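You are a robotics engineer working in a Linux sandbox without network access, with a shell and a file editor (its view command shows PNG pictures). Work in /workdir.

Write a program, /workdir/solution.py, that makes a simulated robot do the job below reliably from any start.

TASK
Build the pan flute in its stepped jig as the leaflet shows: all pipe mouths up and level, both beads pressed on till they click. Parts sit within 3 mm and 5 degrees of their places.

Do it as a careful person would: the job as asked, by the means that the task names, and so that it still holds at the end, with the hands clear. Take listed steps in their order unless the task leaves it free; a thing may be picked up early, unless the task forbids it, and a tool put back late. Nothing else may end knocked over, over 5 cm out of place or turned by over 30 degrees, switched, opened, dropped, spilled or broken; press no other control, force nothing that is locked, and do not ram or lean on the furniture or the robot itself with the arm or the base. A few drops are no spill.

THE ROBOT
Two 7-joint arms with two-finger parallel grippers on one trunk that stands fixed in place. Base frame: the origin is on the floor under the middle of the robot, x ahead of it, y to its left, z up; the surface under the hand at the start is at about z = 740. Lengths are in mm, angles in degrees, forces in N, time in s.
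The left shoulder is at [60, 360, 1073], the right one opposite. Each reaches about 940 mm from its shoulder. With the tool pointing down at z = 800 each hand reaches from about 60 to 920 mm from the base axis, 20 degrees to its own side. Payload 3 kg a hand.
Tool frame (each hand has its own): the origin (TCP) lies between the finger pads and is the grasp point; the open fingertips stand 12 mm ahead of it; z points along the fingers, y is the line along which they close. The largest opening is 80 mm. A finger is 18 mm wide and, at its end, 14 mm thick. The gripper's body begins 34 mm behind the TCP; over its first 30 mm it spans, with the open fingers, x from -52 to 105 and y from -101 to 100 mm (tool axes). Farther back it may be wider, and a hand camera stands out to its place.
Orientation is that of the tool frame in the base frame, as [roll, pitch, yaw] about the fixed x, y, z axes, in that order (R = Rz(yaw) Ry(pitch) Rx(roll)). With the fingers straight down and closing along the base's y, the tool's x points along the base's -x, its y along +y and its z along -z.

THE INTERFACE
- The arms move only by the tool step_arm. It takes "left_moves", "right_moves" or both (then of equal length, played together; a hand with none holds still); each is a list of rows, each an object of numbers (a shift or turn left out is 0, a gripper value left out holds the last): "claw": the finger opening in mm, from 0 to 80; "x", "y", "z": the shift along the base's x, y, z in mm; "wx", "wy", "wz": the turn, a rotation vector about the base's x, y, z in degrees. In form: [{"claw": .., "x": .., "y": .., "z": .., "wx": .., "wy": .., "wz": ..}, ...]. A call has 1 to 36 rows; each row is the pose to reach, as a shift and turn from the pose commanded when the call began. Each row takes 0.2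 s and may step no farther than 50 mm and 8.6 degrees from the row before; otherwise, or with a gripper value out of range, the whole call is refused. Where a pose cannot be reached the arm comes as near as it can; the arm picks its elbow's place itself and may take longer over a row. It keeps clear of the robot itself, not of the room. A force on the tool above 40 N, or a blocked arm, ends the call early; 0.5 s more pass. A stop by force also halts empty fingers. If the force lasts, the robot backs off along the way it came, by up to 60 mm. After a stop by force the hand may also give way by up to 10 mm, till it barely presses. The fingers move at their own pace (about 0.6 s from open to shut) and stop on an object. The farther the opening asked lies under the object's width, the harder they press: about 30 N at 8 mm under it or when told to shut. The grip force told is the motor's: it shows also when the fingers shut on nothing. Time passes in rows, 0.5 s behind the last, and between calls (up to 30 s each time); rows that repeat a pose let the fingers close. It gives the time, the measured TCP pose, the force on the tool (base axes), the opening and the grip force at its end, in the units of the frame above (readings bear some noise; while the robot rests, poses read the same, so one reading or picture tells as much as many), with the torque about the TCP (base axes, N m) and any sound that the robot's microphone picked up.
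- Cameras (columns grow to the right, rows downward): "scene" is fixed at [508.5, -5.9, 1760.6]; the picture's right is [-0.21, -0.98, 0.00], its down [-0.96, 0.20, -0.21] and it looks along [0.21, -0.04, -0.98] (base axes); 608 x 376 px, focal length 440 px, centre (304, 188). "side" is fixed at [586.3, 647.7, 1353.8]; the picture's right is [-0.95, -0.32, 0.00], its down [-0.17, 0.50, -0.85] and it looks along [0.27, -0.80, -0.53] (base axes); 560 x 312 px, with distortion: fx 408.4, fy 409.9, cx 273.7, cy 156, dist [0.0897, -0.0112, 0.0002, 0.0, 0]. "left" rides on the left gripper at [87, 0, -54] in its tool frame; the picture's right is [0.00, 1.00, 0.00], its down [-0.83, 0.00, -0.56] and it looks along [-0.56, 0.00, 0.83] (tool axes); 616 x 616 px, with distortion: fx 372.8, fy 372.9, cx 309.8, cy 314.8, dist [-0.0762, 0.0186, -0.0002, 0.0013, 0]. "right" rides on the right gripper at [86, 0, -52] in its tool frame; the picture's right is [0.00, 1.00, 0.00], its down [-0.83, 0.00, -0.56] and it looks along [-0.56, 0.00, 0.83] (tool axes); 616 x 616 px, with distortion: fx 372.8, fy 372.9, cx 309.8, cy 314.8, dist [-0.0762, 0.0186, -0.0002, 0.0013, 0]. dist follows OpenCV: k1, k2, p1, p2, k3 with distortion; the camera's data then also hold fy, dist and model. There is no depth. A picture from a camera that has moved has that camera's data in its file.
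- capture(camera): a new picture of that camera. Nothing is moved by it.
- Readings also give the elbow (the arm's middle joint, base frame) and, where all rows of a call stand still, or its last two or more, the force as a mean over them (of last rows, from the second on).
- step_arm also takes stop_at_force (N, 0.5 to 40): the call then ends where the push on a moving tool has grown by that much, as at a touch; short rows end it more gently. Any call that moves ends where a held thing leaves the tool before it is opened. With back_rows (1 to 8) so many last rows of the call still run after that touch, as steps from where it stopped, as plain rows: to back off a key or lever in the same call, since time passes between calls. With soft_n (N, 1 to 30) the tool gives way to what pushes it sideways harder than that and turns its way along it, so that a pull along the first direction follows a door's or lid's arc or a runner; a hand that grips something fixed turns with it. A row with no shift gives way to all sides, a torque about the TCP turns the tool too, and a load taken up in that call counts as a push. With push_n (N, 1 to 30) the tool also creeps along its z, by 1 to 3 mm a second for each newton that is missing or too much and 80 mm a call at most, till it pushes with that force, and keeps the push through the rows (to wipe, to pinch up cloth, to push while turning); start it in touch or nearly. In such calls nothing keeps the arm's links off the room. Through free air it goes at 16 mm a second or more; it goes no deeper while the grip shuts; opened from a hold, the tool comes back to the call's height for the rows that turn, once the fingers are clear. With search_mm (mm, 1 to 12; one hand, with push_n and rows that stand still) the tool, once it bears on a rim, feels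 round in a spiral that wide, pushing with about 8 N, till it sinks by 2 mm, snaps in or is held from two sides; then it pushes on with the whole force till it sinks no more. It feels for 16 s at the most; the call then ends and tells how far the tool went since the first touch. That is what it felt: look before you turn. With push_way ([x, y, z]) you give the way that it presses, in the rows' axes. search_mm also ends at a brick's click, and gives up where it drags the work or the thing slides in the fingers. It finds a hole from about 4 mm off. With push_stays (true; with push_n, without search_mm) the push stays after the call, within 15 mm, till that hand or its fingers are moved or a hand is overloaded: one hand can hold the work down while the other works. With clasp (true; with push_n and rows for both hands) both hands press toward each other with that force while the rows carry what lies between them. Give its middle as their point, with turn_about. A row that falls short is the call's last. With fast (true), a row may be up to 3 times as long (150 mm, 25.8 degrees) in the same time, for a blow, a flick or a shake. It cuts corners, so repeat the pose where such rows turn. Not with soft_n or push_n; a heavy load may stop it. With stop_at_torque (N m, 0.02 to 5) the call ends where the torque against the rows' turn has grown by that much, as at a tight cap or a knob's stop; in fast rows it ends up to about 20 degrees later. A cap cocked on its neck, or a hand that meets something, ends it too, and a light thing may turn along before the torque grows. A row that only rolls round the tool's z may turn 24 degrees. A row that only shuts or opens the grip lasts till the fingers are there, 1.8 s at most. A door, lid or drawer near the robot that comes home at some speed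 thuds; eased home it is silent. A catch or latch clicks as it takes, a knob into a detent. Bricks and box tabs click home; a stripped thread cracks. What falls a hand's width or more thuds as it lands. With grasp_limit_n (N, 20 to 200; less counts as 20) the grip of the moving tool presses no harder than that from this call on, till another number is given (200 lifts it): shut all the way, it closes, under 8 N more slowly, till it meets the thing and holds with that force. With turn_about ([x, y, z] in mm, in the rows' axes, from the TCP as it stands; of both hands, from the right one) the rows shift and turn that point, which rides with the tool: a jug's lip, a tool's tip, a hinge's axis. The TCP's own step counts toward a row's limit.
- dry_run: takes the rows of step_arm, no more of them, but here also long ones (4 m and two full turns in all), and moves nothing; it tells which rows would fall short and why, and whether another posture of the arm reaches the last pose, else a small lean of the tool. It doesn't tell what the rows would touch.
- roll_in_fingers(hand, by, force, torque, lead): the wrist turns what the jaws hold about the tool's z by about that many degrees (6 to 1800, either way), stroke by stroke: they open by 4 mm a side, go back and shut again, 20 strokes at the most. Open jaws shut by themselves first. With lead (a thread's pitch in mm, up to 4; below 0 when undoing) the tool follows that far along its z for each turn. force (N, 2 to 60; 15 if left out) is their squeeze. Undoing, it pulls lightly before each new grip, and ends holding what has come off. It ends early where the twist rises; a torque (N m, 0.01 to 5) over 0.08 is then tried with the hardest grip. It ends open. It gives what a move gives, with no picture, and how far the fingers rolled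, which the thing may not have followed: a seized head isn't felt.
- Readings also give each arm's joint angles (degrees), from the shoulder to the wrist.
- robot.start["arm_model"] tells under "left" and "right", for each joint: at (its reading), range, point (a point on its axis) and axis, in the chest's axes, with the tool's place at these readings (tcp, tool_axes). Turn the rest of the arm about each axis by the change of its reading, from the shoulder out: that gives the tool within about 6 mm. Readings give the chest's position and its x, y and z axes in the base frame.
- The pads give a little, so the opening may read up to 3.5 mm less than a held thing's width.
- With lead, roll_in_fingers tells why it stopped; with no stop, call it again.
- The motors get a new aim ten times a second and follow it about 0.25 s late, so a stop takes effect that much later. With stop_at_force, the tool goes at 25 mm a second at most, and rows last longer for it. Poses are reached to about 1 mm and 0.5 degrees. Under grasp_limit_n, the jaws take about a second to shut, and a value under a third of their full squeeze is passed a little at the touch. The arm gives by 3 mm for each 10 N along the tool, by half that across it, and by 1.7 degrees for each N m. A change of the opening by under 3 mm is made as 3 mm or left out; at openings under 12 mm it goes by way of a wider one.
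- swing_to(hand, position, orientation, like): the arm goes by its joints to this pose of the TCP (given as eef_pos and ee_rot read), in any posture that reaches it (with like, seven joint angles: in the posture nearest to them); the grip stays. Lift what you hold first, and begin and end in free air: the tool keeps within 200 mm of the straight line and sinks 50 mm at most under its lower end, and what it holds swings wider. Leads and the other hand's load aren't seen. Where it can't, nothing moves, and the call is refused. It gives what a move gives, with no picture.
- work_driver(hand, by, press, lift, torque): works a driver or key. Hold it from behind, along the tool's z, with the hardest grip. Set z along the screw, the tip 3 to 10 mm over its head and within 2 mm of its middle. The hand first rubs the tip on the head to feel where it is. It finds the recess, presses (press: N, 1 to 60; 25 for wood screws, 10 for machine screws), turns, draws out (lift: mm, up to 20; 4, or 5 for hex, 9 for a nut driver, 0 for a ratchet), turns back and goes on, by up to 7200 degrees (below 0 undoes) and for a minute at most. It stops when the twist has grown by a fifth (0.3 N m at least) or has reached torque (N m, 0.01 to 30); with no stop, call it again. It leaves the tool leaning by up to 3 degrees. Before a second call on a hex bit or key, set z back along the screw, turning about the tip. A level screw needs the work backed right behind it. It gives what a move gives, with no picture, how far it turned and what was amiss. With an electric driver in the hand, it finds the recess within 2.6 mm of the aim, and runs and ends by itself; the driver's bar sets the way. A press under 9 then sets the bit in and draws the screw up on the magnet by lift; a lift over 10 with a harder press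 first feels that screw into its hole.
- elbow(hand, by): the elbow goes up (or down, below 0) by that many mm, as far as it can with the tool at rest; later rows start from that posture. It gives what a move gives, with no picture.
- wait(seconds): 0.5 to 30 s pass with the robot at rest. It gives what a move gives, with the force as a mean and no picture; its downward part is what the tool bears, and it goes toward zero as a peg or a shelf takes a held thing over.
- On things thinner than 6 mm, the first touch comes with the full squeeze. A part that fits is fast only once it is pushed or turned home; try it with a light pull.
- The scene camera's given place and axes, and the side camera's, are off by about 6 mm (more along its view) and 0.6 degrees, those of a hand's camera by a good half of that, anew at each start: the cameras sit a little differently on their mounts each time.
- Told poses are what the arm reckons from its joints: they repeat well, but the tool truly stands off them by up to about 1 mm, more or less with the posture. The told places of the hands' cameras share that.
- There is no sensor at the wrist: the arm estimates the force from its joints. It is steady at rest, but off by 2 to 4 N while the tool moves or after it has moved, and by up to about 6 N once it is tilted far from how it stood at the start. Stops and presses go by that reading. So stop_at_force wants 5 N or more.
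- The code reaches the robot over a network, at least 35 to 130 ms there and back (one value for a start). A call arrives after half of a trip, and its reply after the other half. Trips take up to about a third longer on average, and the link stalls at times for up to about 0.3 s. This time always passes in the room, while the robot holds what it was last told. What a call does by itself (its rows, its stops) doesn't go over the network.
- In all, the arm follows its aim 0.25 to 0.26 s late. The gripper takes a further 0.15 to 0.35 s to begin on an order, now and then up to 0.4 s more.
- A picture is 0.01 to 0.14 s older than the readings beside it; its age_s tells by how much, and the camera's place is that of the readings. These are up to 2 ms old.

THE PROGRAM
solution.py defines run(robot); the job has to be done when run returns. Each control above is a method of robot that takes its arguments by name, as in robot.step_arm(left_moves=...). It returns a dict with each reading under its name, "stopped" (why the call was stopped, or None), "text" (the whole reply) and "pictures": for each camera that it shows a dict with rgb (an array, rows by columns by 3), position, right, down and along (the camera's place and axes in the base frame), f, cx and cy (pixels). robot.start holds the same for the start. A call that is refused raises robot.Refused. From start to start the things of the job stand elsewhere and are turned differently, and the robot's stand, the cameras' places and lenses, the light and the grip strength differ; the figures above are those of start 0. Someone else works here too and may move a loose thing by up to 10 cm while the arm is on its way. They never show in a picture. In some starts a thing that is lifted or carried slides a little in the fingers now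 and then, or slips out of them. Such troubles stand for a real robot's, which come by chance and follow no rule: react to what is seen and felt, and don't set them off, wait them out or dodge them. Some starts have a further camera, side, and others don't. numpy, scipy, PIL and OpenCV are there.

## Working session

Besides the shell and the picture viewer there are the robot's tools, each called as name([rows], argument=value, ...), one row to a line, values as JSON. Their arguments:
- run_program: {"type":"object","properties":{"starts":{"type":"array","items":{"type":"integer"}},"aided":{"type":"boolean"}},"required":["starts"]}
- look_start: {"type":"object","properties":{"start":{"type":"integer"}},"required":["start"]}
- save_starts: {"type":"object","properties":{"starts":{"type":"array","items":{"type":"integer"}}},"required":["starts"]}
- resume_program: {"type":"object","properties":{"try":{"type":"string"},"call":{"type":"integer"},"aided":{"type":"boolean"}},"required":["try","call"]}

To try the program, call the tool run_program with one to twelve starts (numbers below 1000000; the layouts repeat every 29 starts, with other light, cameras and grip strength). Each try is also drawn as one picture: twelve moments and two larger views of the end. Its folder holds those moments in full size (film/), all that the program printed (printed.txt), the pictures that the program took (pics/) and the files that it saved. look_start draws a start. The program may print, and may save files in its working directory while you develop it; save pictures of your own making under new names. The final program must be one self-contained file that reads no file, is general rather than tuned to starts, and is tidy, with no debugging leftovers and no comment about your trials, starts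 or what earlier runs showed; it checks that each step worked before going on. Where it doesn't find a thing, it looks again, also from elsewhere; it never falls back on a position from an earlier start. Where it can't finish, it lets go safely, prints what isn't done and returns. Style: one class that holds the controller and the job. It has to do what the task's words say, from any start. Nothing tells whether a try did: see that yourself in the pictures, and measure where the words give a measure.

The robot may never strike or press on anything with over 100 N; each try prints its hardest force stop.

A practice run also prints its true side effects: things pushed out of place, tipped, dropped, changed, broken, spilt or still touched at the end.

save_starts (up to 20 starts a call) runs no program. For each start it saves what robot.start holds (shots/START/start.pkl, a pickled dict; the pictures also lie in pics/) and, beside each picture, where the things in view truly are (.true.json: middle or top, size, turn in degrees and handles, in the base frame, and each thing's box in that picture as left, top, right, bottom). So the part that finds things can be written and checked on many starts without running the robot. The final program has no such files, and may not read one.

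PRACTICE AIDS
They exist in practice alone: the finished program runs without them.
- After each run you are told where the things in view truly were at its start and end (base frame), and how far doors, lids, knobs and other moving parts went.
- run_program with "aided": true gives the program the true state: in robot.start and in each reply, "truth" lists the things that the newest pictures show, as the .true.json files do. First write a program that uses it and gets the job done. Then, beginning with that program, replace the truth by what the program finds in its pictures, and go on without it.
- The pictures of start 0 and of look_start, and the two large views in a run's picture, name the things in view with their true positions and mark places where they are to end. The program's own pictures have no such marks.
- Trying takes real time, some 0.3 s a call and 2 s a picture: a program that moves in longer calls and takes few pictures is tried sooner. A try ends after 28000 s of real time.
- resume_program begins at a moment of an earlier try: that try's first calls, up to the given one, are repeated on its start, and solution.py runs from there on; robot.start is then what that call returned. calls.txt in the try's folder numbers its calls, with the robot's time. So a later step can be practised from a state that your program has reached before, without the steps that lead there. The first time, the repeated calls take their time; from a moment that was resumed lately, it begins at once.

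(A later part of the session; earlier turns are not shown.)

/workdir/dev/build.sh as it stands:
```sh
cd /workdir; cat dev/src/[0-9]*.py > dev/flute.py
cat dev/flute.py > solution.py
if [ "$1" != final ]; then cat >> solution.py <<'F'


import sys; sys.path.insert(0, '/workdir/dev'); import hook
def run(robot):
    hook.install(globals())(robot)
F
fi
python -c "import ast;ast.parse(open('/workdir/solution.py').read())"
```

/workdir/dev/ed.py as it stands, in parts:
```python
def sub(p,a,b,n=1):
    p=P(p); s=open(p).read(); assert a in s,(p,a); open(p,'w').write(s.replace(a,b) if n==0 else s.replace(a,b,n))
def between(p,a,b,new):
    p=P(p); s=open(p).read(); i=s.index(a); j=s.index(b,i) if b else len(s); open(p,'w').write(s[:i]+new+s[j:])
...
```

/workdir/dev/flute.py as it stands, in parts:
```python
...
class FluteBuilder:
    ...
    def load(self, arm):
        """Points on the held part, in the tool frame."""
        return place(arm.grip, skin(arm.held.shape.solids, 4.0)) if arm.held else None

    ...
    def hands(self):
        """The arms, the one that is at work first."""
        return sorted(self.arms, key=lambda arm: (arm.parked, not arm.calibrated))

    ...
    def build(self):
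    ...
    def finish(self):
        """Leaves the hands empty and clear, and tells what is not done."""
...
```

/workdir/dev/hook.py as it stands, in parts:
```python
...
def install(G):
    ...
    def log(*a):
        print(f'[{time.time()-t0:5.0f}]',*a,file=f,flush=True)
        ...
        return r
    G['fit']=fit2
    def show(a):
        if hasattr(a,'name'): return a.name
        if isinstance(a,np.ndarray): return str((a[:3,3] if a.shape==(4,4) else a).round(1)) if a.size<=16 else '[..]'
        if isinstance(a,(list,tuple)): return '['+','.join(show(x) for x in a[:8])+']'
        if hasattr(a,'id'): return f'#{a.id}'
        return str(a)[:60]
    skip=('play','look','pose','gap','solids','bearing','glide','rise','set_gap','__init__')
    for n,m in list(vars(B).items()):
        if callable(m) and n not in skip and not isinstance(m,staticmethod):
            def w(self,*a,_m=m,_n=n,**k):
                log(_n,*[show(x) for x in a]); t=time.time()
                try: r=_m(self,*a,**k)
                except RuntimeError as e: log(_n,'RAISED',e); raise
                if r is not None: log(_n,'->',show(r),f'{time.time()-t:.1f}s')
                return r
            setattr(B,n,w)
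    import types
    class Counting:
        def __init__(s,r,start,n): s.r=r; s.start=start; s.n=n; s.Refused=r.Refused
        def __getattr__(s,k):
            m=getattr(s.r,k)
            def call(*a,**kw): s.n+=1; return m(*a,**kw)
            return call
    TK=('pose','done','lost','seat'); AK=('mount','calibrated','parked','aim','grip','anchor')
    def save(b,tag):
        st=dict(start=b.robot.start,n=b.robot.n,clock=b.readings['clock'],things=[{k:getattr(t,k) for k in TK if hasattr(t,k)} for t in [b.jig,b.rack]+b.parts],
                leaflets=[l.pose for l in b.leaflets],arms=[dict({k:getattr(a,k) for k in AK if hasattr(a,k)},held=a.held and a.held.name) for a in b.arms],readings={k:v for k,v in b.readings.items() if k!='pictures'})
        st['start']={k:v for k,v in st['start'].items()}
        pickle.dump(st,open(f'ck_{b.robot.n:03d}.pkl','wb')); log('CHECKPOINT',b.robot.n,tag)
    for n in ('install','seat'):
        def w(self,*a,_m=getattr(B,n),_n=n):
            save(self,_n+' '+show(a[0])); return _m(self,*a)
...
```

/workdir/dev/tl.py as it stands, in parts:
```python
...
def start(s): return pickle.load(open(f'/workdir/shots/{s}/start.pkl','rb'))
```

```bash
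cd /workdir; sed -n 1,330p dev/src/70_job.py
```

```text
# ---------------------------------------------------------------- the controller and the job

class FluteBuilder:
    """Drives the two arms and builds the flute. A step that goes wrong raises RuntimeError."""

    def __init__(self, robot):
        self.robot, self.readings = robot, robot.start
        self.arms = [make_arm(robot.start, name) for name in ('left', 'right')]
        for arm in self.arms:
            arm.aim = self.pose(arm)
            arm.camera = inverse(self.pose(arm)) @ make_view(robot.start['pictures'][arm.name]).pose
        self.jig = make_fixture('jig', jig_shape(), range(0, 360, 3))
        self.rack = make_fixture('rack', rack_shape(), range(0, 180, 3))
        self.parts, self.leaflets = make_parts(), []
        self.unseen = [box(250, 1400, -900, 900, TABLE, TABLE + 280)]
        self.ground = self.bare = self.trouble = None
        self.clicks = 0

    # ------------------------------------------------------------ what is known

    def pose(self, arm):
        angles = self.readings[f'{arm.name}_ee_rot']
        return frame(self.readings[f'{arm.name}_eef_pos'], Rotation.from_euler('xyz', angles, degrees=True).as_matrix())

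    def gap(self, arm):
        return self.readings[f'{arm.name}_finger_gap']

    def solids(self, *without):
        """The solids of all things whose place is known, but for those named."""
        return [box(-200, 130, -200, 200, 0, 1400)] + [
            s for thing in [self.jig, self.rack] + self.leaflets + self.parts
            if not thing.lost and not any(thing is other for other in without) for s in moved(thing.shape.solids, thing.pose)]

    def load(self, arm):
        """Points on the held part, in the tool frame."""
        return place(arm.grip, skin(arm.held.shape.solids, 4.0)) if arm.held else None

    def seat_of(self, part):
        return self.jig.pose @ part.seat

    def seated(self, part):
        """Tells whether the part is in its place; a bead may still have to be pressed down."""
        away, angle = offset(part, part.pose, self.seat_of(part))
        if part.kind == 'bead':
            return np.hypot(*(part.pose - self.seat_of(part))[:2, 3]) < 2.5 and away < 8 and angle < 15
        return away < 2.5 and angle < 4

    def hands(self):
        """The arms, the one that is at work first."""
        return sorted(self.arms, key=lambda arm: (arm.parked, not arm.calibrated))

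    # ------------------------------------------------------------ moving

    def play(self, arm, poses, claw=None, **options):
        """Runs the tool through the poses, one a row. With a force among the options, tells whether it stopped early."""
        for first in range(0, len(poses), 36):
            rows, batch = [], poses[first:first + 36]
            for pose in batch:
                twist = np.r_[pose[:3, 3] - arm.aim[:3, 3], to_twist(pose @ inverse(arm.aim))[3:]]
                rows.append(dict(zip(('x', 'y', 'z', 'wx', 'wy', 'wz'), twist.tolist())))
            if claw is not None:
                rows[0]['claw'] = float(claw)
            self.readings = self.robot.step_arm(**{f'{arm.name}_moves': rows}, **options)
            self.clicks += 'snap' in str(self.readings.get('heard'))
            stopped, part = self.readings['stopped'], arm.held
            arm.aim = self.pose(arm) if stopped or 'push_n' in options else batch[-1]
            if part:
                part.pose = self.pose(arm) @ arm.grip
                if self.gap(arm) < arm.width - 4.5 or 'left the tool' in str(stopped):
                    arm.held, part.lost = None, True
                    raise RuntimeError(f'the {part.name} slipped out of the fingers')
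            if stopped and not options:
                raise RuntimeError(stopped)
            if stopped:
                return True
        return False

    def glide(self, arm, goal, speed=20.0, **options):
        """Moves the tool on a straight line, by speed mm a row."""
        twist = to_twist(inverse(arm.aim) @ goal)
        count = int(max(np.linalg.norm(twist[:3]) / speed, np.linalg.norm(twist[3:]) / 4)) + 1
        return self.play(arm, [arm.aim @ from_twist(twist * (k + 1) / count) for k in range(count)], **options)

    def rise(self, arm, height, speed=12.0, **options):
        return self.glide(arm, shift(z=height + self.pose(arm)[2, 3] - arm.aim[2, 3]) @ arm.aim, speed, **options)

    def descend(self, arm, goal):
        """Lowers the tool from above to a pose at which it should touch nothing."""
        self.glide(arm, shift(z=arm.aim[2, 3] - goal[2, 3] - 10) @ goal)
        self.glide(arm, goal, 5, stop_at_force=8)
        if np.linalg.norm(self.pose(arm)[:3, 3] - goal[:3, 3]) > 2.5:
            raise RuntimeError('the hand met something on its way down')

    def set_gap(self, arm, gap):
        self.play(arm, [arm.aim] * 3, claw=gap)

    def travel(self, arm, goal, claw=None):
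        """Takes the hand to the goal on a way that is clear of all known things."""
        arm.parked = False
        points = hand_skin(round(max(self.gap(arm), claw or 0))) + ((self.load(arm),) if arm.held else ())
        start = np.array(self.readings[f'{arm.name}_joint angles'])
        path = route(arm, start, goal, np.concatenate(points), self.solids(arm.held) + self.unseen, 36 if arm.held else 46)
        if path is None:
            raise RuntimeError('no clear way for the hand')
        error = arm.aim[:3, 3] - chain(arm, start[None])[2][0, :3, 3]
        path[:, :3, 3] += np.linspace(1, 0, len(path))[:, None] * error
        self.play(arm, path, claw)
        if self.readings[f'{arm.name}_elbow'][2] < chain(arm, solve_joints(arm, goal)[0])[0][0, 3, 2] - 40:
            self.readings = self.robot.elbow(hand=arm.name, by=300)
        miss = to_twist(inverse(self.pose(arm)) @ goal)
        arm.aim = self.pose(arm) @ from_twist(np.clip(miss, -SLACK, SLACK))
        if np.linalg.norm(miss[:3]) > 6 or np.linalg.norm(miss[3:]) > 2:
            raise RuntimeError('the hand fell short')

    def park(self, arm):
        if not arm.parked:
            side = np.sign(arm.points[0][1])
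            self.travel(arm, shift(400, side * 500, 1190) @ tool_axes(side * 20))
            arm.parked = True

    def use(self, arm):
        """Clears the room for this arm, and has its camera calibrated."""
        self.park(self.arms[arm is self.arms[0]])
        if not arm.calibrated:
            self.calibrate(arm)

    # ------------------------------------------------------------ seeing

    def look(self, arm):
        reply = self.robot.capture(camera=arm.name)
        self.clicks += 'snap' in str(reply.get('heard'))
        view = make_view(reply['pictures'][arm.name])
        view.told = self.pose(arm) @ arm.camera
        view.pose = view.told @ arm.mount
        view.solids = moved([Solid(s.pose, s.half + 1, s.round) for s in hand_solids(self.gap(arm))[:7]], self.pose(arm))
        return view

    def view_of(self, arm, point, distance, yaw, tilt, *without):
        """A view of the point from as near to the wanted side as the arm gets, if any; yaw 0 looks away from the shoulder."""
        way, eye = point - arm.points[0], place(arm.camera, (0, 0, distance))
        yaw += np.degrees(np.arctan2(way[1], way[0]))
        options = [(y, t) for y in range(-180, 180, 15) for t in range(-40, 31, 10)]
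        poses = np.array([frame(point) @ tool_axes(y, t) @ frame(-eye) for y, t in options])
        screens = self.solids(arm.held, *without)
        costs = [abs(wrap(y - yaw)) / 20 + abs(t - tilt) / 12
                 + 15 * hidden(screens, np.array([point]), (pose @ arm.camera)[:3, 3])[0] for (y, t), pose in zip(options, poses)]
        _, best = cheapest(arm, poses, np.array(costs), 80, self.solids(arm.held) + self.unseen, load=self.load(arm))
        if best is None:
            return []
        self.travel(arm, poses[best], None if arm.held else 80)
        view = self.look(arm)
        if arm.held:
            view.solids += moved(arm.held.shape.solids, arm.held.pose)
        return [view]

    def calibrate(self, arm):
        """Looks at the jig from several sides to learn how the camera sits on the hand. Gives the views."""
        views, sightings, first = [], [], not any(a.calibrated for a in self.arms)
        known = self.jig.pose
        for yaw, tilt, distance in CALIBRATION_VIEWS:
            centre = place(self.jig.pose, (0, 0, 50))
            for view in self.view_of(arm, centre, distance, yaw, tilt, self.jig, *self.parts):
                views.append(view)
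                guesses = [self.jig.pose]
                if first and not sightings:
                    guess = search([view], self.jig.rests, centre, 60, 3.0, [], 1)[0][2]
                    guesses = [guess, guess @ turn('z', 180)]
                found = max((fit([view], self.jig.shape, guess, (5, 5, 5, 0.5, 0.5, 1.5), self.solids(self.jig))
                             for guess in guesses), key=lambda f: f.support)
                if found.support > 0.5 and found.count > 100:
                    sightings.append(SimpleNamespace(told=view.told, seen=inverse(view.pose) @ found.pose,
                                                     information=found.information))
                    spread = (30, 30, 0.4, 0.05, 0.05, 5) if first else (0.7, 0.7, 0.4, 0.05, 0.05, 0.1)
                    arm.mount, self.jig.pose = solve_mount(sightings, upright(found.pose) if first else known, spread)
        if len(sightings) < 3:
            raise RuntimeError('the jig is not in sight')
        for view in views:
            view.pose = view.told @ arm.mount
        arm.calibrated = True
        return views

    def spot(self, thing, views, centre, radius, cell, tumbled=False):
        """Searches the views for the thing around the centre, and notes its pose if it is there.
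        A thing that may have tumbled is looked for in all its rests, else only in its usual one."""
        others, best, points = self.solids(thing), 0.0, skin(thing.shape.solids, 5 * cell)
        barred = self.solids(*self.parts, self.rack if thing.kind == 'pipe' else thing)
        spread = (cell, 2.5, 3) if tumbled else (cell, 0.4, 0.1)
        for score, rest, ground in search(views, thing.rests if tumbled else thing.rests[:1], centre, radius, cell, others, 8):
            if score < max(0.3, best) or gap_to(barred, place(ground @ rest.pose, points)) < -8 - cell:
                continue
            for alike in [np.eye(4)] + thing.alike * tumbled:
                found = refit(views, thing, ground @ rest.pose @ alike, spread, others)
                colour = resemblance(views, rest.marks, found.pose @ inverse(rest.pose @ alike), others)
                if found.count >= 20 and found.support > 0.45 and colour > 0.42 and found.support * colour > max(best, 0.3):
                    best, thing.pose, thing.lost = found.support * colour, found.pose, False
        return best > 0

    def survey(self, rank):
        """Finds the jig (at the scene camera's guess of this rank), the other things and the bare table."""
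        for arm in self.arms:
            self.park(arm)
        view = make_view(self.robot.capture(camera='scene')['pictures']['scene'])
        self.jig.pose, self.jig.lost = search([view], self.jig.rests, (650, 0), 400, 4.0, [], rank + 1)[rank][2], False
        views = self.calibrate(min(self.arms, key=lambda a: np.linalg.norm(a.points[0] - self.jig.pose[:3, 3])))
        centre, self.leaflets = self.jig.pose[:3, 3], []
        for _ in range(2):
            leaflet = make_fixture('leaflet', leaflet_shape(), range(0, 360, 4))
            if self.spot(leaflet, views, centre, 750, 8.0):
                self.leaflets.append(leaflet)
        if not self.spot(self.rack, views, centre, 420, 4.0):
            self.seek(self.rack)
        for part in self.parts:
            self.spot(part, views, *((self.rack.pose[:3, 3], 100, 2.0) if part.kind == 'pipe' else (centre, 450, 3.0)))
        self.unseen, self.ground = [], table_grid(centre, 80, CELL)
        wood = cv2.medianBlur(colour_map(views, 'table', self.ground, self.solids()), 5) > 0.35
        self.bare = np.pad((wood | (distance_to(self.solids(), self.ground) < 25))[1:-1, 1:-1], 1)

    def seek(self, thing):
        """Looks for a lost thing from several sides, where it was last and then all round the jig; then from near by."""
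        arm, centre, views = self.hands()[0], self.jig.pose[:3, 3], []
        last = centre if thing.pose is None else upright(thing.pose)[:3, 3]
        tumbled = thing.kind is not None
        for point, distance, yaws in ((last, 340, (-50, 50)), (last, 340, (140, -140)), (centre, 480, (-60, 60)),
                                      (centre, 480, (150, -150, 0))):
            for yaw in yaws:
                views += self.view_of(arm, point + 30 * UP, distance, yaw, -20, self.jig)
            if views and self.spot(thing, views[-4:], point, distance - 100, 3.0, tumbled):
                point, distance = middle(thing), 170 + max(thing.shape.solids[0].half)
                near = [view for yaw in (-70, 70) for view in self.view_of(arm, point, distance, yaw, -10, thing)]
                if self.spot(thing, near + views[-1:], point, 24, 2.0, tumbled):
                    return
                thing.lost = True
        raise RuntimeError(f'the {thing.name} is nowhere to be seen')

    def confirm(self, part, view, spread=(2, 0.7, 0.4)):
        """Measures a resting part anew, if the view shows its place. Tells whether it is there; if not, it is lost."""
        found = refit([view], part, part.pose, spread, self.solids(part))
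        if found.count >= 20:
            part.lost = found.support < 0.55
            part.pose = part.pose if part.lost else found.pose
        return not part.lost

    def inspect(self, arm, view):
        """Measures how the held part sits in the fingers, and notes it if it has slid."""
        part, tool = arm.held, self.pose(arm)
        close, wide = (fit([view], part.shape, tool @ arm.anchor, spread, self.solids(part), inverse(arm.anchor))
                       for spread in ((0.7, 0.8, 0.6, 0.7, 0.9, 0.7), (4, 1, 4, 1.5, 6, 1.5)))
        slid = wide.support > close.support + 0.04
        found = wide if slid else close
        if found.support < 0.45:
            raise RuntimeError(f'the {part.name} is not in the fingers as it was')
        arm.grip, part.pose = inverse(tool) @ found.pose, found.pose
        if slid:
            arm.anchor = arm.grip

    def sight_jig(self, view):
        """Measures the jig, with what is seated in it, as this view has it."""
        things = [self.jig] + [part for part in self.parts if part.done]
        whole = joined([thing.shape for thing in things], [inverse(self.jig.pose) @ thing.pose for thing in things])
        found = fit([view], whole, self.jig.pose, (1.2, 1.2, 1.0, 0.12, 0.12, 0.25), self.solids(*things), shift(z=POST))
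        if found.count >= 60 and found.support > 0.55:
            change = found.pose @ inverse(self.jig.pose)
            for thing in things:
                thing.pose = change @ thing.pose

    # ------------------------------------------------------------ planning

    def plan(self, part, goals, entry, start=None, exact=True, bound=np.inf):
        """A good hand and hold to take the part from the start (where it is) to one of the goals, or None."""
        start, goals = part.pose if start is None else start, np.reshape(goals, (-1, 1, 4, 4))
        solids, best, enough = self.solids(part), SimpleNamespace(cost=bound, arm=None), bound
        holds = [hold for hold in part.holds if hold.exact or not exact]
        tools = part.turns @ np.array([hold.pose for hold in holds])[:, None]
        least = slant(start @ tools).min(1) + slant(goals[0] @ tools).min(1) + [hold.cost for hold in holds]
        for k in np.argsort(least):
            hold, gap = holds[k], holds[k].width + SPARE
            if least[k] >= enough:
                break
            if gap_to(part.shape.solids, place(hold.pose, hand_skin(gap)[1])) < 4:
                continue
            picks, puts = (start @ tools[k, :, None] @ hold.rolls).reshape(-1, 4, 4), (goals @ tools[k]).reshape(-1, 4, 4)
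            costs = hold.cost + slant(picks) + np.resize(hold.roll_costs, len(picks))
            for miss in part.misses:
                costs += 5 * (abs((picks - miss)[:, :3] * (40, 40, 40, 1)).max((1, 2)) < 15)
            for arm in self.hands():
                cost, pick = cheapest(arm, picks, costs + arm.parked + (not arm.calibrated), gap, solids, [HOVER * UP],
                                      best.cost - min((slant(puts) + stretch(arm, puts)).min(), 99))
                if pick is not None:
                    cost, put = cheapest(arm, puts, cost + slant(puts), gap, solids, [entry * UP], best.cost)
                    if put is not None:
                        enough = (cost + least[k]) / 2
                        best = SimpleNamespace(cost=cost, arm=arm, hold=hold, roll=hold.rolls[pick % len(hold.rolls)],
                                               approach=inverse(start) @ picks[pick])
        return best if best.arm else None

    def effort(self, bead, pose, built=True, bound=HARD):
        """The cost of taking a bead at this pose with a plain hold: as things are, or once bars and pipes are seated."""
        solids = self.solids(bead) if not built else self.solids(*self.parts) + [
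            s for part in self.parts if part.kind != 'bead' for s in moved(part.shape.solids, self.seat_of(part))]
        holds = [hold for hold in bead.holds if hold.cost < 2]
        picks = (pose @ bead.turns @ np.array([hold.pose for hold in holds])[:, None]).reshape(-1, 4, 4)
        costs = np.repeat([hold.cost for hold in holds], len(bead.turns)) + slant(picks)
        return min(cheapest(arm, picks, costs, holds[0].width + SPARE, solids, [HOVER * UP], bound)[0] for arm in self.arms)

    def plan_push(self, arms, part, point, height, way):
        """The best hand and pose to push the part along the way, with the shut fingers or the foot of a held pipe
        starting at this height over the point. Gives None if there is none."""
        axes = np.array([tool_axes(yaw, tilt) for yaw in range(0, 360, 15) for tilt in range(-40, 41, 8)])
        best = SimpleNamespace(cost=np.inf, arm=None)
        for arm in arms:
            load, solids = self.load(arm), self.solids(part, arm.held)
            tip, pusher = (arm.grip, load) if arm.held else (shift(z=12) @ turn('x', 180), hand_skin(0)[0])
            tools = frame(point) @ axes @ frame(-tip[:3, 3])
            tools[:, 2, 3] = height - (axes[:, 2, :3] @ pusher.T).min(1)
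            costs = slant(tools) + (lean(tools @ tip) / 16) ** 2 + arm.parked
            cost, k = cheapest(arm, tools, costs, round(self.gap(arm)) if arm.held else 0, solids, [HOVER * UP, way],
                               best.cost, load)
            if k is not None:
                best = SimpleNamespace(cost=cost, arm=arm, tool=tools[k], way=way)
        return best if best.arm else None

    def plan_topple(self, bar, pose):
        """The push that lays a bar on its underside, if it lies on its side and has room to fall."""
        for side in (-1,) if bar is self.parts[0] else (-1, 1):
            way, centre = side * unit(pose[:3, 2] * (1, 1, 0)), middle(bar, pose)
            fallen = shift(*(centre + 24 * way)[:2], TABLE) @ turn('z', heading(pose))
            points = place(fallen, skin(bar.shape.solids, 5.0))
            if gap_to(self.solids(bar), points) > 4 and self.on_table(points):
                push = self.plan_push(self.hands(), bar, centre - 29 * way, centre[2] + 5, 42 * way + 6 * UP)
                if push:
```

```bash
cd /workdir; sed -n 331,640p dev/src/70_job.py
```

```text
                    return push
        return None

    def plan_stroke(self, arm, bead, start, end):
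        """The push that takes a bead from the start to the end, or None."""
        way, solids = unit((end - start) * (1, 1, 0)), self.solids(bead, arm.held)
        behind = start - (RUN_UP + (17.5 if arm.held else 21)) * way
        if gap_to(solids, np.linspace(behind, end, 12)[np.r_[0, 6:12]]) < 10 or not self.on_table(np.array([end + 20 * way])):
            return None
        return self.plan_push([arm], bead, behind, TABLE + 2, (RUN_UP + (end - start) @ way) * way)

    def plan_raking(self, arm, bead):
        """The stops on a short way along which this arm can push the bead to where it is easy to take."""
        start, best, bound = middle(bead), [], HARD + 12
        ways = [place(turn('z', heading(self.jig.pose) + angle), (STROKE, 0, 0)) for angle in range(0, 360, 15)]
        paths, visited = [[start]], start[None]
        for path in paths:
            toll = 1.5 * len(path)
            for end in path[-1] + np.array(ways) if toll < bound else ():
                if np.linalg.norm(visited - end, axis=1).min() > 14 and self.plan_stroke(arm, bead, path[-1], end):
                    paths.append(path + [end])
                    visited = np.r_[visited, [end]]
                    cost = toll + self.effort(bead, frame(end - start) @ bead.pose, bound=min(bound - toll, HARD - 2))
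                    if cost < bound:
                        best, bound = paths[-1][1:], cost
        return best

    def on_table(self, points):
        cells = np.clip(np.rint((points[:, :2] - self.ground[0, 0, :2]) / CELL).astype(int), 0, len(self.bare) - 1)
        return self.bare[cells[:, 0], cells[:, 1]].all()

    def onward_cost(self, part, pose, bound):
        """The cost of the step that would follow if the part rested at this pose."""
        if lean(pose) < 30 and part.kind == 'bead':
            return self.effort(part, pose, bound=bound)
        if lean(pose) > 30 and part.kind == 'bar':
            plan = self.plan_topple(part, pose)
        else:
            goals = [self.seat_of(part)] + [upright(frame(middle(part, pose)))] * int(lean(pose) > 30)
            plan = self.plan(part, goals, part.entry, pose, bound=bound)
        return plan.cost if plan else np.inf

    def free_places(self, part, stand):
        """Poses in which the part can rest so on bare table, and from which it is easy to go on."""
        free = self.bare & (distance_to(self.solids(part), self.ground + 8 * UP) > 0)
        room = cv2.distanceTransform(free.astype(np.uint8), cv2.DIST_L2, 5) * CELL
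        reach = np.min([np.linalg.norm((self.ground - arm.points[0])[..., :2], axis=-1) for arm in self.arms], 0)
        handy = -np.linalg.norm(self.ground - self.jig.pose[:3, 3], axis=-1) / 10 - np.maximum(abs(reach - 540) - 130, 0) / 3
        yaws = heading(self.jig.pose) + np.arange(0, 360, 30 if part.kind == 'bar' or lean(stand) > 1 else 360)
        scores = []
        for yaw in yaws:
            cells = np.rint(place(turn('z', yaw) @ stand, skin(part.shape.solids, 20.0))[:, :2] / CELL).astype(int)
            least = np.min([np.roll(room, -cell, (0, 1)) for cell in np.unique(cells, axis=0)], 0)
            scores.append(np.where(least > 24, np.minimum(least, 70) + handy, -np.inf))
        scores, places, bound = np.array(scores), [], np.inf
        while np.isfinite(scores.max()) and len(places) < (20 if bound < np.inf else 60):
            k, i, j = np.unravel_index(scores.argmax(), scores.shape)
            scores[k, np.linalg.norm(self.ground - self.ground[i, j], axis=-1) < 60] = -np.inf
            pose = frame(self.ground[i, j]) @ turn('z', yaws[k]) @ stand
            places.append((self.onward_cost(part, pose, bound), pose))
            bound = min(bound, places[-1][0] + 2)
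        return np.array([pose for cost, pose in places if cost < bound])

    # ------------------------------------------------------------ handling

    def pick(self, part, plan):
        arm, width, planned = plan.arm, plan.hold.width, part.pose
        self.use(arm)
        part.misses.append(planned @ plan.approach)
        self.travel(arm, shift(z=HOVER) @ planned @ plan.approach, width + SPARE)
        if not self.confirm(part, self.look(arm)) or offset(part, part.pose, planned)[0] > 4:
            part.misses.pop()
            raise RuntimeError(f'the {part.name} is not where it was')
        part.lost = True
        self.descend(arm, part.pose @ plan.approach)
        self.confirm(part, self.look(arm), (1, 0.7, 0.4))
        self.set_gap(arm, 0)
        if not -4 < self.gap(arm) - width < 2.5:
            part.lost = True
            self.set_gap(arm, max(self.gap(arm), width) + SPARE)
            raise RuntimeError(f'the fingers missed the {part.name}')
        part.misses.pop()
        grip = plan.roll @ inverse(self.pose(arm)) @ part.pose
        arm.anchor = arm.grip = shift(y=-(grip @ plan.hold.pose)[1, 3]) @ grip
        arm.held, arm.width, part.lost = part, width, False
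        self.rise(arm, HOVER)
        self.inspect(arm, self.look(arm))

    def release(self, arm):
        """Lets go, lifts the hand and gives a view from there."""
        arm.held = None
        self.set_gap(arm, arm.width + SPARE)
        self.rise(arm, HOVER)
        return self.look(arm)

    def set_down(self, arm, places):
        """Lowers the held part at one of the places till it touches the table, and lets go."""
        part = arm.held
        tools = (np.reshape(places, (-1, 1, 4, 4)) @ part.turns @ inverse(arm.grip)).reshape(-1, 4, 4)
        _, best = cheapest(arm, shift(z=3) @ tools, slant(tools), arm.width + SPARE, self.solids(part), [30 * UP])
        if best is None:
            raise RuntimeError(f'there is no place to set the {part.name} down')
        goal = tools[best] @ arm.grip
        self.travel(arm, shift(z=33) @ tools[best])
        with suppress(RuntimeError):
            self.inspect(arm, self.look(arm))
        self.glide(arm, shift(z=20) @ goal @ inverse(arm.grip), 10)
        if not self.rise(arm, -45, 2.5, stop_at_force=6):
            raise RuntimeError('there is no table under the hand')
        part.pose = goal
        view = self.release(arm)
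        part.lost = lean(goal) > 1 or not self.confirm(part, view, (2.5, 0.7, 0.4))

    def move_aside(self, part):
        """Moves the part to a free place, as nearly upright as the hands can. Tells whether they can at all."""
        if not self.plan(part, part.pose, 0, exact=False):
            return False
        for stand in part.stands[:1 + (lean(part.pose) > 20)]:
            places = self.free_places(part, stand)
            plan = len(places) and self.plan(part, places, 30, exact=False)
            if plan:
                self.pick(part, plan)
                self.set_down(plan.arm, places)
                return True
        return False

    def push(self, plan):
        arm = plan.arm
        self.use(arm)
        self.travel(arm, shift(z=HOVER) @ plan.tool, None if arm.held else 0)
        self.descend(arm, plan.tool)
        self.glide(arm, frame(plan.way) @ plan.tool, 5, stop_at_force=10)
        self.glide(arm, frame(-4 * unit(plan.way)) @ arm.aim)
        self.rise(arm, HOVER - 20)

    def topple(self, part):
        """Pushes over a bar that lies on its side. Tells whether it could."""
        plan = part.kind == 'bar' and lean(part.pose) > 50 and self.plan_topple(part, part.pose)
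        if plan:
            part.lost = True
            self.push(plan)
        return bool(plan)

    def rake(self, arm, bead):
        """Pushes a bead, stroke by stroke, toward where it is easy to take. Tells whether this arm can begin that."""
        stops = self.plan_raking(arm, bead)
        for stop in stops:
            plan = self.plan_stroke(arm, bead, middle(bead), stop)
            if not plan:
                break
            self.push(plan)
            bead.pose, view = frame(stop - middle(bead)) @ bead.pose, self.look(arm)
            if arm.held:
                self.inspect(arm, view)
            if not self.confirm(bead, view, (5, 0.7, 0.4)):
                self.seek(bead)
        return bool(stops)

    def press_home(self, arm, bead, clicks):
        """Pushes down on a bead, harder step by step, till there has been a click."""
        for force in (18, 24, 30):
            if self.clicks == clicks:
                self.play(arm, [arm.aim] * 4, push_n=force, push_way=[0, 0, -1])
        bead.clicked = self.clicks > clicks

    def seat(self, arm):
        """Carries the held part to the jig, lowers it into its place and lets go."""
        part, solids, clicks = arm.held, self.solids(arm.held), self.clicks
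        tools = self.seat_of(part) @ part.turns @ inverse(arm.grip)
        _, best = cheapest(arm, shift(z=1) @ tools, slant(tools), arm.width + SPARE - 1, solids, [part.entry * UP])
        if best is None:
            raise RuntimeError(f'the hand cannot seat the {part.name} with this grip')
        beside = np.array([frame(y * self.jig.pose[:3, 1] + (part.entry + 6) * UP) @ tools[best] for y in (-32, 32, 0)])
        self.travel(arm, beside[cheapest(arm, beside, np.array([0, 0, 5.0]), arm.width, solids)[1] or 0])
        for attempt in range(3):
            for height in (part.entry + 4, part.entry - 3):
                view = self.look(arm)
                self.inspect(arm, view)
                self.sight_jig(view)
                goal = self.seat_of(part) @ part.turns[best] @ inverse(arm.grip)
                self.glide(arm, shift(z=height) @ goal, 10)
            self.glide(arm, shift(z=-4) @ goal, 4, stop_at_force=16)
            self.inspect(arm, self.look(arm))
            if attempt and not self.seated(part):
                self.play(arm, [arm.aim] * 3, push_n=14, search_mm=4, push_way=[0, 0, -1])
                self.inspect(arm, self.look(arm))
            if self.seated(part):
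                break
            self.glide(arm, shift(z=part.entry + 4) @ goal, 10)
        else:
            raise RuntimeError(f'the {part.name} does not go into its place')
        if part.kind == 'bead':
            self.press_home(arm, part, clicks)
        self.check_seat(part, self.release(arm))
        part.clicked = self.clicks > clicks

    def check_seat(self, part, view):
        part.pose = self.seat_of(part)
        self.sight_jig(view)
        part.pose = self.seat_of(part)
        part.lost = not (self.confirm(part, view, (1.2, 1.2, 1.0)) and self.seated(part))

    def press(self, bead):
        """Presses a bead that sits on its peg with the shut fingertips."""
        top, clicks = place(self.seat_of(bead), (0, 0, BEAD)), self.clicks
        plan = self.plan_push(self.hands(), bead, top, top[2] + 10, -10 * UP)
        if not plan:
            raise RuntimeError(f'no hand can press the {bead.name}')
        self.use(plan.arm)
        self.travel(plan.arm, shift(z=HOVER - 20) @ plan.tool, 0)
        self.descend(plan.arm, plan.tool)
        self.rise(plan.arm, -20, 2.5, stop_at_force=10)
        self.press_home(plan.arm, bead, clicks)
        home = self.pose(plan.arm)[2, 3] < plan.tool[2, 3] - 9.5
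        self.rise(plan.arm, HOVER)
        bead.clicked = self.clicks > clicks or home
        self.check_seat(bead, self.look(plan.arm))

    # ------------------------------------------------------------ the job

    def attempt(self, step, *arguments):
        """Runs a step and tells whether it went well. If not, notes why and lifts the hands clear."""
        try:
            step(*arguments)
            return True
        except (RuntimeError, self.robot.Refused) as trouble:
            self.trouble = trouble
        for arm in self.arms:
            with suppress(RuntimeError, self.robot.Refused):
                if self.pose(arm)[2, 3] < TABLE + 200:
                    self.rise(arm, max(HOVER, arm.held.entry + 10) if arm.held else HOVER)
        return False

    def free_bead(self, bead):
        """Moves a bead beforehand if the flute would be in the way of taking it, or notes that it is shut in."""
        late = self.effort(bead, bead.pose)
        if not (late > EASY and self.effort(bead, bead.pose, built=False) < late - 2 and self.move_aside(bead)):
            bead.shut_in = late > HARD

    def empty_hand(self, arm):
        for stand in arm.held.stands:
            if arm.held:
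                self.attempt(self.set_down, arm, self.free_places(arm.held, stand))

    def advance(self, part):
        """Takes the next step toward having the part in its place."""
        if self.hands()[0].held:
            self.empty_hand(self.hands()[0])
        elif part.lost:
            self.seek(part)
        elif not self.seated(part):
            self.fetch(part)
        elif part.kind == 'bead' and not part.clicked:
            self.press(part)
        else:
            part.pose, part.done = self.seat_of(part), True

    def fetch(self, part):
        """Seats the part, or else brings it into a better position. On its way a pipe rakes out beads that are shut in."""
        plan = self.plan(part, self.seat_of(part), part.entry)
        if plan:
            self.pick(part, plan)
            for bead in self.parts:
                if part.kind == 'pipe' and bead.shut_in and not bead.lost and self.rake(plan.arm, bead):
                    bead.shut_in = self.effort(bead, bead.pose) > HARD
            self.seat(plan.arm)
        elif not (self.topple(part) or self.move_aside(part)
                  or part.kind == 'bead' and any(self.rake(arm, part) for arm in self.hands())):
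            part.lost = True
            raise RuntimeError(f'no hand can take the {part.name} from where it lies')

    def install(self, part):
        troubles = 0
        for _ in range(20):
            if not part.done and troubles < 6:
                troubles += not self.attempt(self.advance, part)
        return part.done

    def build(self):
        if not any(self.attempt(self.survey, rank) for rank in (0, 0, 1, 2)):
            return
        for part in self.parts:
            if part.lost:
                self.attempt(self.seek, part)
        for part in self.parts:
            if part.kind == 'bead' and not part.lost:
                self.attempt(self.free_bead, part)
        first, second = self.parts[-2:]
        if all(map(self.install, self.parts[:-2])):
            if not (first.lost or second.lost) and (first.pose - second.pose)[:3, 3] @ self.jig.pose[:3, 0] > 0:
                first.seat, second.seat = second.seat, first.seat
            self.install(first)
            self.install(second)

    def finish(self):
        """Leaves the hands empty and clear, and tells what is not done."""
        for arm in self.hands():
            if arm.held:
                self.empty_hand(arm)
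            self.attempt(self.park, arm)
        undone = [part.name for part in self.parts if not part.done]
        print(f"Not in place: {', '.join(undone)} ({self.trouble})." if undone else 'The pan flute is built.')


def run(robot):
    builder = FluteBuilder(robot)
    builder.build()
    builder.finish()
```

```bash
cd /workdir; python - <<'E'
import sys; sys.path.insert(0,'dev')
from ed import sub, between
import ed; print(open('dev/ed.py').read())
E
cat dev/lg.sh; cat dev/show.py; cat dev/z.py; cat dev/lv.py; ls runs; ls dev/exp.py dev/resume.txt
```

```text
def sub(p,a,b,n=1):
    p=P(p); s=open(p).read(); assert a in s,(p,a); open(p,'w').write(s.replace(a,b) if n==0 else s.replace(a,b,n))
def between(p,a,b,new):
    p=P(p); s=open(p).read(); i=s.index(a); j=s.index(b,i) if b else len(s); open(p,'w').write(s[:i]+new+s[j:])
def P(p):
    import glob
    return glob.glob(f'/workdir/dev/src/{p}_*.py')[0] if p.isdigit() else p

# lg.sh RUN pattern [n] : log from the pattern on
sed -n "/$2/,\$p" /workdir/runs/$1/log.txt | grep -v "^\[ *[0-9]*\] \(confirm\|inspect\|sight_jig\|use\|above_seat\|plan\|CHECKPOINT\)" | sed -E 's/q \[[^]]*\]//; s/^\[ *[0-9]+\] //; s/namespace.*//; s/ +/ /g; s/claw=None //; s/stop_at_force/saf/' | cut -c1-${4:-260} | head -${3:-40}
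import sys,pickle,numpy as np,cv2
sys.path.insert(0,'/workdir/dev')
from mont import mont
def draw(v,k,sc=1,fits=True):
    im=cv2.resize(v['rgb'],None,fx=sc,fy=sc,interpolation=cv2.INTER_CUBIC) if sc!=1 else v['rgb'].copy()
    last={}
    for f in v.get('fits',[]): last[f[0]]=f
    for name,pose,sup,px,ok in (last.values() if fits else []):
        for p,g in zip(px,ok): cv2.circle(im,tuple(int(a) for a in ((p+.5)*sc-.5)*16),11,(0,255,0) if g else (255,0,0),-1,cv2.LINE_AA,4)
    cv2.putText(im,f"#{k} {v['arm'][0]}",(5,22),0,.7,(0,255,255),2)
    return im
if __name__=='__main__':
    D=pickle.load(open(f'/workdir/runs/{sys.argv[1]}/views.pkl','rb'))['views']
    idx=[]
    for a in sys.argv[2].split(','):
        idx+= list(range(int(a.split('-')[0]),min(int(a.split('-')[1])+1,len(D)))) if '-' in a else [int(a)]
    sc=float(sys.argv[4]) if len(sys.argv)>4 else 1
    mont([draw(D[i],i,max(sc,1),len(sys.argv)<6) for i in idx],int(sys.argv[3]),'/workdir/v/m.png',min(sc,1))
import sys,pickle; sys.path.insert(0,'/workdir/dev')
from crop import crop; from mont import mont
D=pickle.load(open(f'/workdir/runs/{sys.argv[1]}/views.pkl','rb'))['views']
ims=[]
for a in sys.argv[3:]:
    k,x,y,w=map(int,a.split(',')); ims.append(crop(D[k]['rgb'],x,y,w,w,450/w,0.65))
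mont(ims,int(sys.argv[2]),'/workdir/v/m.png')
import sys,glob;sys.path.insert(0,'/workdir/dev')
from flute import *; from tl import *
import t_reach
def P(c,a,z=740): return shift(c[0],c[1],z)@turn('z',a)
def load(run,idx=None):
    D=pickle.load(open(f'/workdir/runs/{run}/views.pkl','rb')); V=[]
    for k,d in enumerate(D['views']):
        if idx is not None and k not in idx: continue
        A=d['pose'][:3,:3]
        v=make_view(dict(rgb=d['rgb'],position=d['pose'][:3,3],right=A[:,0],down=A[:,1],along=A[:,2],f=d['focal'][0],fy=d['focal'][1],cx=d['centre'][0],cy=d['centre'][1],dist=d['dist']))
        v.told=d['told']; v.pose=v.told@D['mount'][d['arm']]; v.d=d; v.id=k; v.tool=d['tool']
        v.solids=moved([Solid(s.pose,s.half+1,s.round) for s in hand_solids(d['gap'])[:7]],d['tool']); V.append(v)
    return D,V
def true(s):
    th,pipes,rack,jig,leaf=t_reach.layout(s%29)
    g=lambda n:[P(t['centre'],t['yaw']) for t in th if n in t['name']]
    T={'jig':jig,'rack':rack,'pegged bar':g('pegged')[0],'upper bar':g('upper')[0],'first bead':g('bead')[0],'second bead':g('bead')[1]}
    for L,c in zip(PIPE_LENGTHS,PIPE_COLOURS): T[c+' pipe']=pipes[L]
    return T,leaf
def things():
    return [make_fixture('jig',jig_shape(),range(0,360,3)),make_fixture('rack',rack_shape(),range(0,180,3))]+make_parts()
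003_start4
004_start4
005_start12
006_start7
006_start9
007_start9
008_start29
008_start32
008_start33
008_start34
008_start37
008_start40
008_start41
008_start43
008_start48
008_start51
008_start54
008_start56
009_start9
010_start9
011_start9
012_start9
013_start100
013_start102
013_start103
013_start104
013_start105
013_start107
014_start4
015_start4ls: cannot access 'dev/exp.py': No such file or directory
ls: cannot access 'dev/resume.txt': No such file or directory
```

```bash
cd /workdir; python - <<'E'
import sys; sys.path.insert(0,'dev')
from ed import sub, between
h='/workdir/dev/hook.py'
sub(h,"skip=('play','look','pose','gap','solids','bearing','glide','rise','set_gap','__init__')",
 "skip=('play','look','pose','gap','solids','glide','rise','set_gap','__init__','load','seat_of','seated','hands','on_table','plan_stroke','plan_push','effort','onward_cost','attempt','use','descend','advance')")
between(h,"    TK=('pose'",None,'''    TK=('pose','done','lost','seat','misses','shut_in','clicked'); AK=('mount','calibrated','parked','aim','grip','anchor','width')
    def save(b,tag):
        st=dict(start=b.robot.start,n=b.robot.n,tag=tag,clock=b.readings['clock'],things=[{k:getattr(t,k) for k in TK if hasattr(t,k)} for t in [b.jig,b.rack]+b.parts],
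                own={k:getattr(b,k) for k in ('ground','bare','clicks')},
                leaflets=[l.pose for l in b.leaflets],arms=[dict({k:getattr(a,k) for k in AK if hasattr(a,k)},held=a.held and a.held.name) for a in b.arms],readings={k:v for k,v in b.readings.items() if k!='pictures'})
        st['start']={k:v for k,v in st['start'].items()}
        st['start']['pictures']={k:dict(v,rgb=np.zeros((8,8,3),np.uint8)) for k,v in st['start']['pictures'].items()}
        pickle.dump(st,open(f'ck_{b.robot.n:03d}.pkl','wb')); log('CHECKPOINT',b.robot.n,tag)
    for n in ('advance','seat','free_bead'):
        def w(self,*a,_m=getattr(B,n),_n=n):
            save(self,_n+' '+show(a[0])); return _m(self,*a)
        setattr(B,n,w)
    attempt=B.attempt
    def attempt2(self,step,*a):
        def st(*a):
            try: step(*a)
            except Exception as e:
                print(f'TROUBLE t={self.readings["clock"]:.0f} n={self.robot.n}',*[show(x) for x in a[:1]],':',e); log('TROUBLE',e); raise
        return attempt(self,st,*a)
    B.attempt=attempt2
    for n in ('seek','move_aside','topple','rake','press','empty_hand'):
        def w(self,*a,_m=getattr(B,n),_n=n):
            t=self.readings['clock']; r=_m(self,*a)
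            if r is not False: print(f'{_n} t={t:.0f}..{self.readings["clock"]:.0f}',*[show(x) for x in a])
            return r
        setattr(B,n,w)
    def restore(robot,st):
        b=B(Counting(robot,st['start'],st['n'])); b.readings=st['readings']; b.unseen=[]; vars(b).update(st['own'])
        for t,d in zip([b.jig,b.rack]+b.parts,st['things']): vars(t).update(d)
        for p in st['leaflets']:
            l=G['make_fixture']('leaflet',G['leaflet_shape'](),[0]); l.pose=p; l.lost=False; b.leaflets.append(l)
        for a,d in zip(b.arms,st['arms']): vars(a).update(d); a.held=next((p for p in b.parts if p.name==d['held']),None)
        b.survey=lambda rank:None; b.tag=st['tag']
        if not b.tag.startswith('free_bead'): b.free_bead=lambda bead:None
        return b
    G['restore']=restore
    def run(robot):
        if robot.start['clock']>1: b=restore(robot,pickle.load(open('/workdir/runs/'+open('/workdir/dev/resume.txt').read().strip(),'rb')))
        else: b=B(Counting(robot,robot.start,0)); b.tag=''
        for t in [b.jig,b.rack]+b.parts: t.shape.name=t.name
        try:
            if os.path.exists('/workdir/dev/exp.py'): exec(open('/workdir/dev/exp.py').read(),G); G['experiment'](b)
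            else:
                if b.tag.startswith('seat'): b.attempt(b.seat,b.hands()[0])
                b.build(); b.finish()
        except Exception as e: print('CRASH',repr(e)); log(traceback.format_exc())
        for a in b.arms: log('mount',a.name,tw(a.mount))
        print('real',round(time.time()-t0),'clock',b.readings['clock'],'clicks',b.clicks)
        pickle.dump(dict(views=VIEWS,mount={a.name:a.mount for a in b.arms},jig=b.jig.pose),open('views.pkl','wb'))
    return run
''')
E
sh dev/build.sh; df -h /workdir | tail -1; du -sh runs
```

```text
/dev/vda        252G  3.3G   78G   4% /
1.7G	runs
```

run_program(starts=[9,103])

```text
start 9: the program ran to its end; ended at 352 s after 219 calls; force stops 0; side effects: none; picture: runs/016_start9/film.png
truly, at the start (base frame, mm): pegged flute bar middle [716.0, -251.0, 767.0], turned -177.0 degrees; upper flute bar middle [769.0, -332.0, 747.0], turned 10.0 degrees; flute pipe middle [785.0, 98.0, 812.0], turned -90.0 degrees; flute pipe middle [635.0, 98.0, 805.0], turned -90.0 degrees; flute pipe middle [760.0, 142.0, 798.0], turned -90.0 degrees; flute pipe middle [660.0, 142.0, 795.0], turned -90.0 degrees; flute pipe middle [735.0, 98.0, 790.0], turned -90.0 degrees; flute pipe middle [685.0, 98.0, 785.0], turned -90.0 degrees; flute pipe middle [710.0, 142.0, 780.0], turned -90.0 degrees; locking bead middle [652.0, -18.0, 749.0], turned 108.0 degrees; locking bead middle [655.0, -64.0, 749.0], turned 93.0 degrees; teal gift box left front ear middle [613.0, 336.0, 741.0], turned to -0.0 degrees (shut 90.0, open 0.0); teal gift box inner wall middle [715.0, 278.0, 741.0], turned to -0.0 degrees (shut 90.0, open 0.0); teal gift box wall top middle [715.0, 307.0, 741.0], turned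 to -0.0 degrees (shut 90.0, open 0.0); teal gift box left side middle [613.0, 433.0, 741.0], turned to -0.0 degrees (shut 90.0, open 0.0); teal gift box front wall middle [715.0, 336.0, 741.0], turned to -0.0 degrees (shut 90.0, open 0.0)
truly, at the end (base frame, mm): pegged flute bar middle [765.0, -86.0, 859.0], turned 90.0 degrees; upper flute bar middle [766.0, -86.0, 869.0], turned 90.0 degrees; flute pipe middle [765.0, -22.0, 828.0], turned -61.0 degrees; flute pipe middle [765.0, -43.0, 835.0], turned -101.0 degrees; flute pipe middle [765.0, -65.0, 842.0], turned -21.0 degrees; flute pipe middle [765.0, -86.0, 845.0], turned -91.0 degrees; flute pipe middle [765.0, -106.0, 850.0], turned -1.0 degrees; flute pipe middle [765.0, -127.0, 855.0], turned -90.0 degrees; flute pipe middle [765.0, -148.0, 860.0], turned -57.0 degrees; locking bead middle [765.0, 4.0, 885.0], turned 155.0 degrees; locking bead middle [765.0, -176.0, 885.0], turned 172.0 degrees
truly, parts that move: teal gift box left front ear turns from 90 (shut) to 0 (open) degrees: -0 at the start, -0 to -0 on the way, -0 at the end; teal gift box inner wall turns from 90 (shut) to 0 (open) degrees: -0 at the start, -0 to -0 on the way, -0 at the end; teal gift box wall top turns from 90 (shut) to 0 (open) degrees: -0 at the start, -0 to -0 on the way, -0 at the end; teal gift box left side turns from 90 (shut) to 0 (open) degrees: -0 at the start, -0 to -0 on the way, -0 at the end; teal gift box front wall turns from 90 (shut) to 0 (open) degrees: -0 at the start, -0 to -0 on the way, -0 at the end; teal gift box right front ear turns from 90 (shut) to 0 (open) degrees: -0 at the start, -0 to -0 on the way, -0 at the end
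TROUBLE t=322 n=198 second bead : the hand fell short
TROUBLE t=352 n=219 right : the hand fell short
The pan flute is built.
real 544 clock 352.1 clicks 2

start 103: the program ran to its end; ended at 398 s after 259 calls; force stops 0; side effects: none; picture: runs/016_start103/film.png
truly, at the start (base frame, mm): pegged flute bar middle [552.0, -92.0, 767.0], turned 95.0 degrees; upper flute bar middle [832.0, -342.0, 747.0], turned -153.0 degrees; flute pipe middle [785.0, 48.0, 812.0], turned -90.0 degrees; flute pipe middle [635.0, 48.0, 805.0], turned -90.0 degrees; flute pipe middle [760.0, 92.0, 798.0], turned -90.0 degrees; flute pipe middle [660.0, 92.0, 795.0], turned -90.0 degrees; flute pipe middle [735.0, 48.0, 790.0], turned -90.0 degrees; flute pipe middle [685.0, 48.0, 785.0], turned -90.0 degrees; flute pipe middle [710.0, 92.0, 780.0], turned -90.0 degrees; locking bead middle [721.0, 157.0, 749.0], turned -143.0 degrees; locking bead middle [651.0, -20.0, 749.0], turned -14.0 degrees; teal gift box left front ear middle [613.0, 286.0, 741.0], turned to -0.0 degrees (shut 90.0, open 0.0); teal gift box left side middle [613.0, 383.0, 741.0], turned to -0.0 degrees (shut 90.0, open 0.0); teal gift box wall top middle [715.0, 257.0, 741.0], turned to -0.0 degrees (shut 90.0, open 0.0); teal gift box inner wall middle [715.0, 228.0, 741.0], turned to -0.0 degrees (shut 90.0, open 0.0); teal gift box front wall middle [715.0, 286.0, 741.0], turned to -0.0 degrees (shut 90.0, open 0.0)
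truly, at the end (base frame, mm): pegged flute bar middle [765.0, -136.0, 859.0], turned 90.0 degrees; upper flute bar middle [765.0, -136.0, 869.0], turned -90.0 degrees; flute pipe middle [765.0, -72.0, 828.0], turned -72.0 degrees; flute pipe middle [765.0, -93.0, 835.0], turned -89.0 degrees; flute pipe middle [765.0, -114.0, 842.0], turned -39.0 degrees; flute pipe middle [765.0, -136.0, 845.0], turned -89.0 degrees; flute pipe middle [766.0, -156.0, 850.0], turned 12.0 degrees; flute pipe middle [766.0, -177.0, 855.0], turned -89.0 degrees; flute pipe middle [766.0, -198.0, 860.0], turned -70.0 degrees; locking bead middle [766.0, -46.0, 885.0], turned -163.0 degrees; locking bead middle [765.0, -226.0, 885.0], turned -73.0 degrees
truly, parts that move: teal gift box left front ear turns from 90 (shut) to 0 (open) degrees: -0 at the start, -0 to -0 on the way, -0 at the end; teal gift box left side turns from 90 (shut) to 0 (open) degrees: -0 at the start, -0 to -0 on the way, -0 at the end; teal gift box wall top turns from 90 (shut) to 0 (open) degrees: -0 at the start, -0 to -0 on the way, -0 at the end; teal gift box inner wall turns from 90 (shut) to 0 (open) degrees: -0 at the start, -0 to -0 on the way, -0 at the end; teal gift box front wall turns from 90 (shut) to 0 (open) degrees: -0 at the start, -0 to -0 on the way, -0 at the end; teal gift box right front ear turns from 90 (shut) to 0 (open) degrees: -0 at the start, -0 to -0 on the way, -0 at the end
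TROUBLE t=303 n=196 second bead : the hand fell short
TROUBLE t=332 n=215 second bead : the second bead is not in the fingers as it was
empty_hand t=334..346 left
TROUBLE t=356 n=231 second bead : the second bead is not in the fingers as it was
empty_hand t=358..369 left
TROUBLE t=398 n=259 left : the hand fell short
The pan flute is built.
real 656 clock 398.0 clicks 2
```

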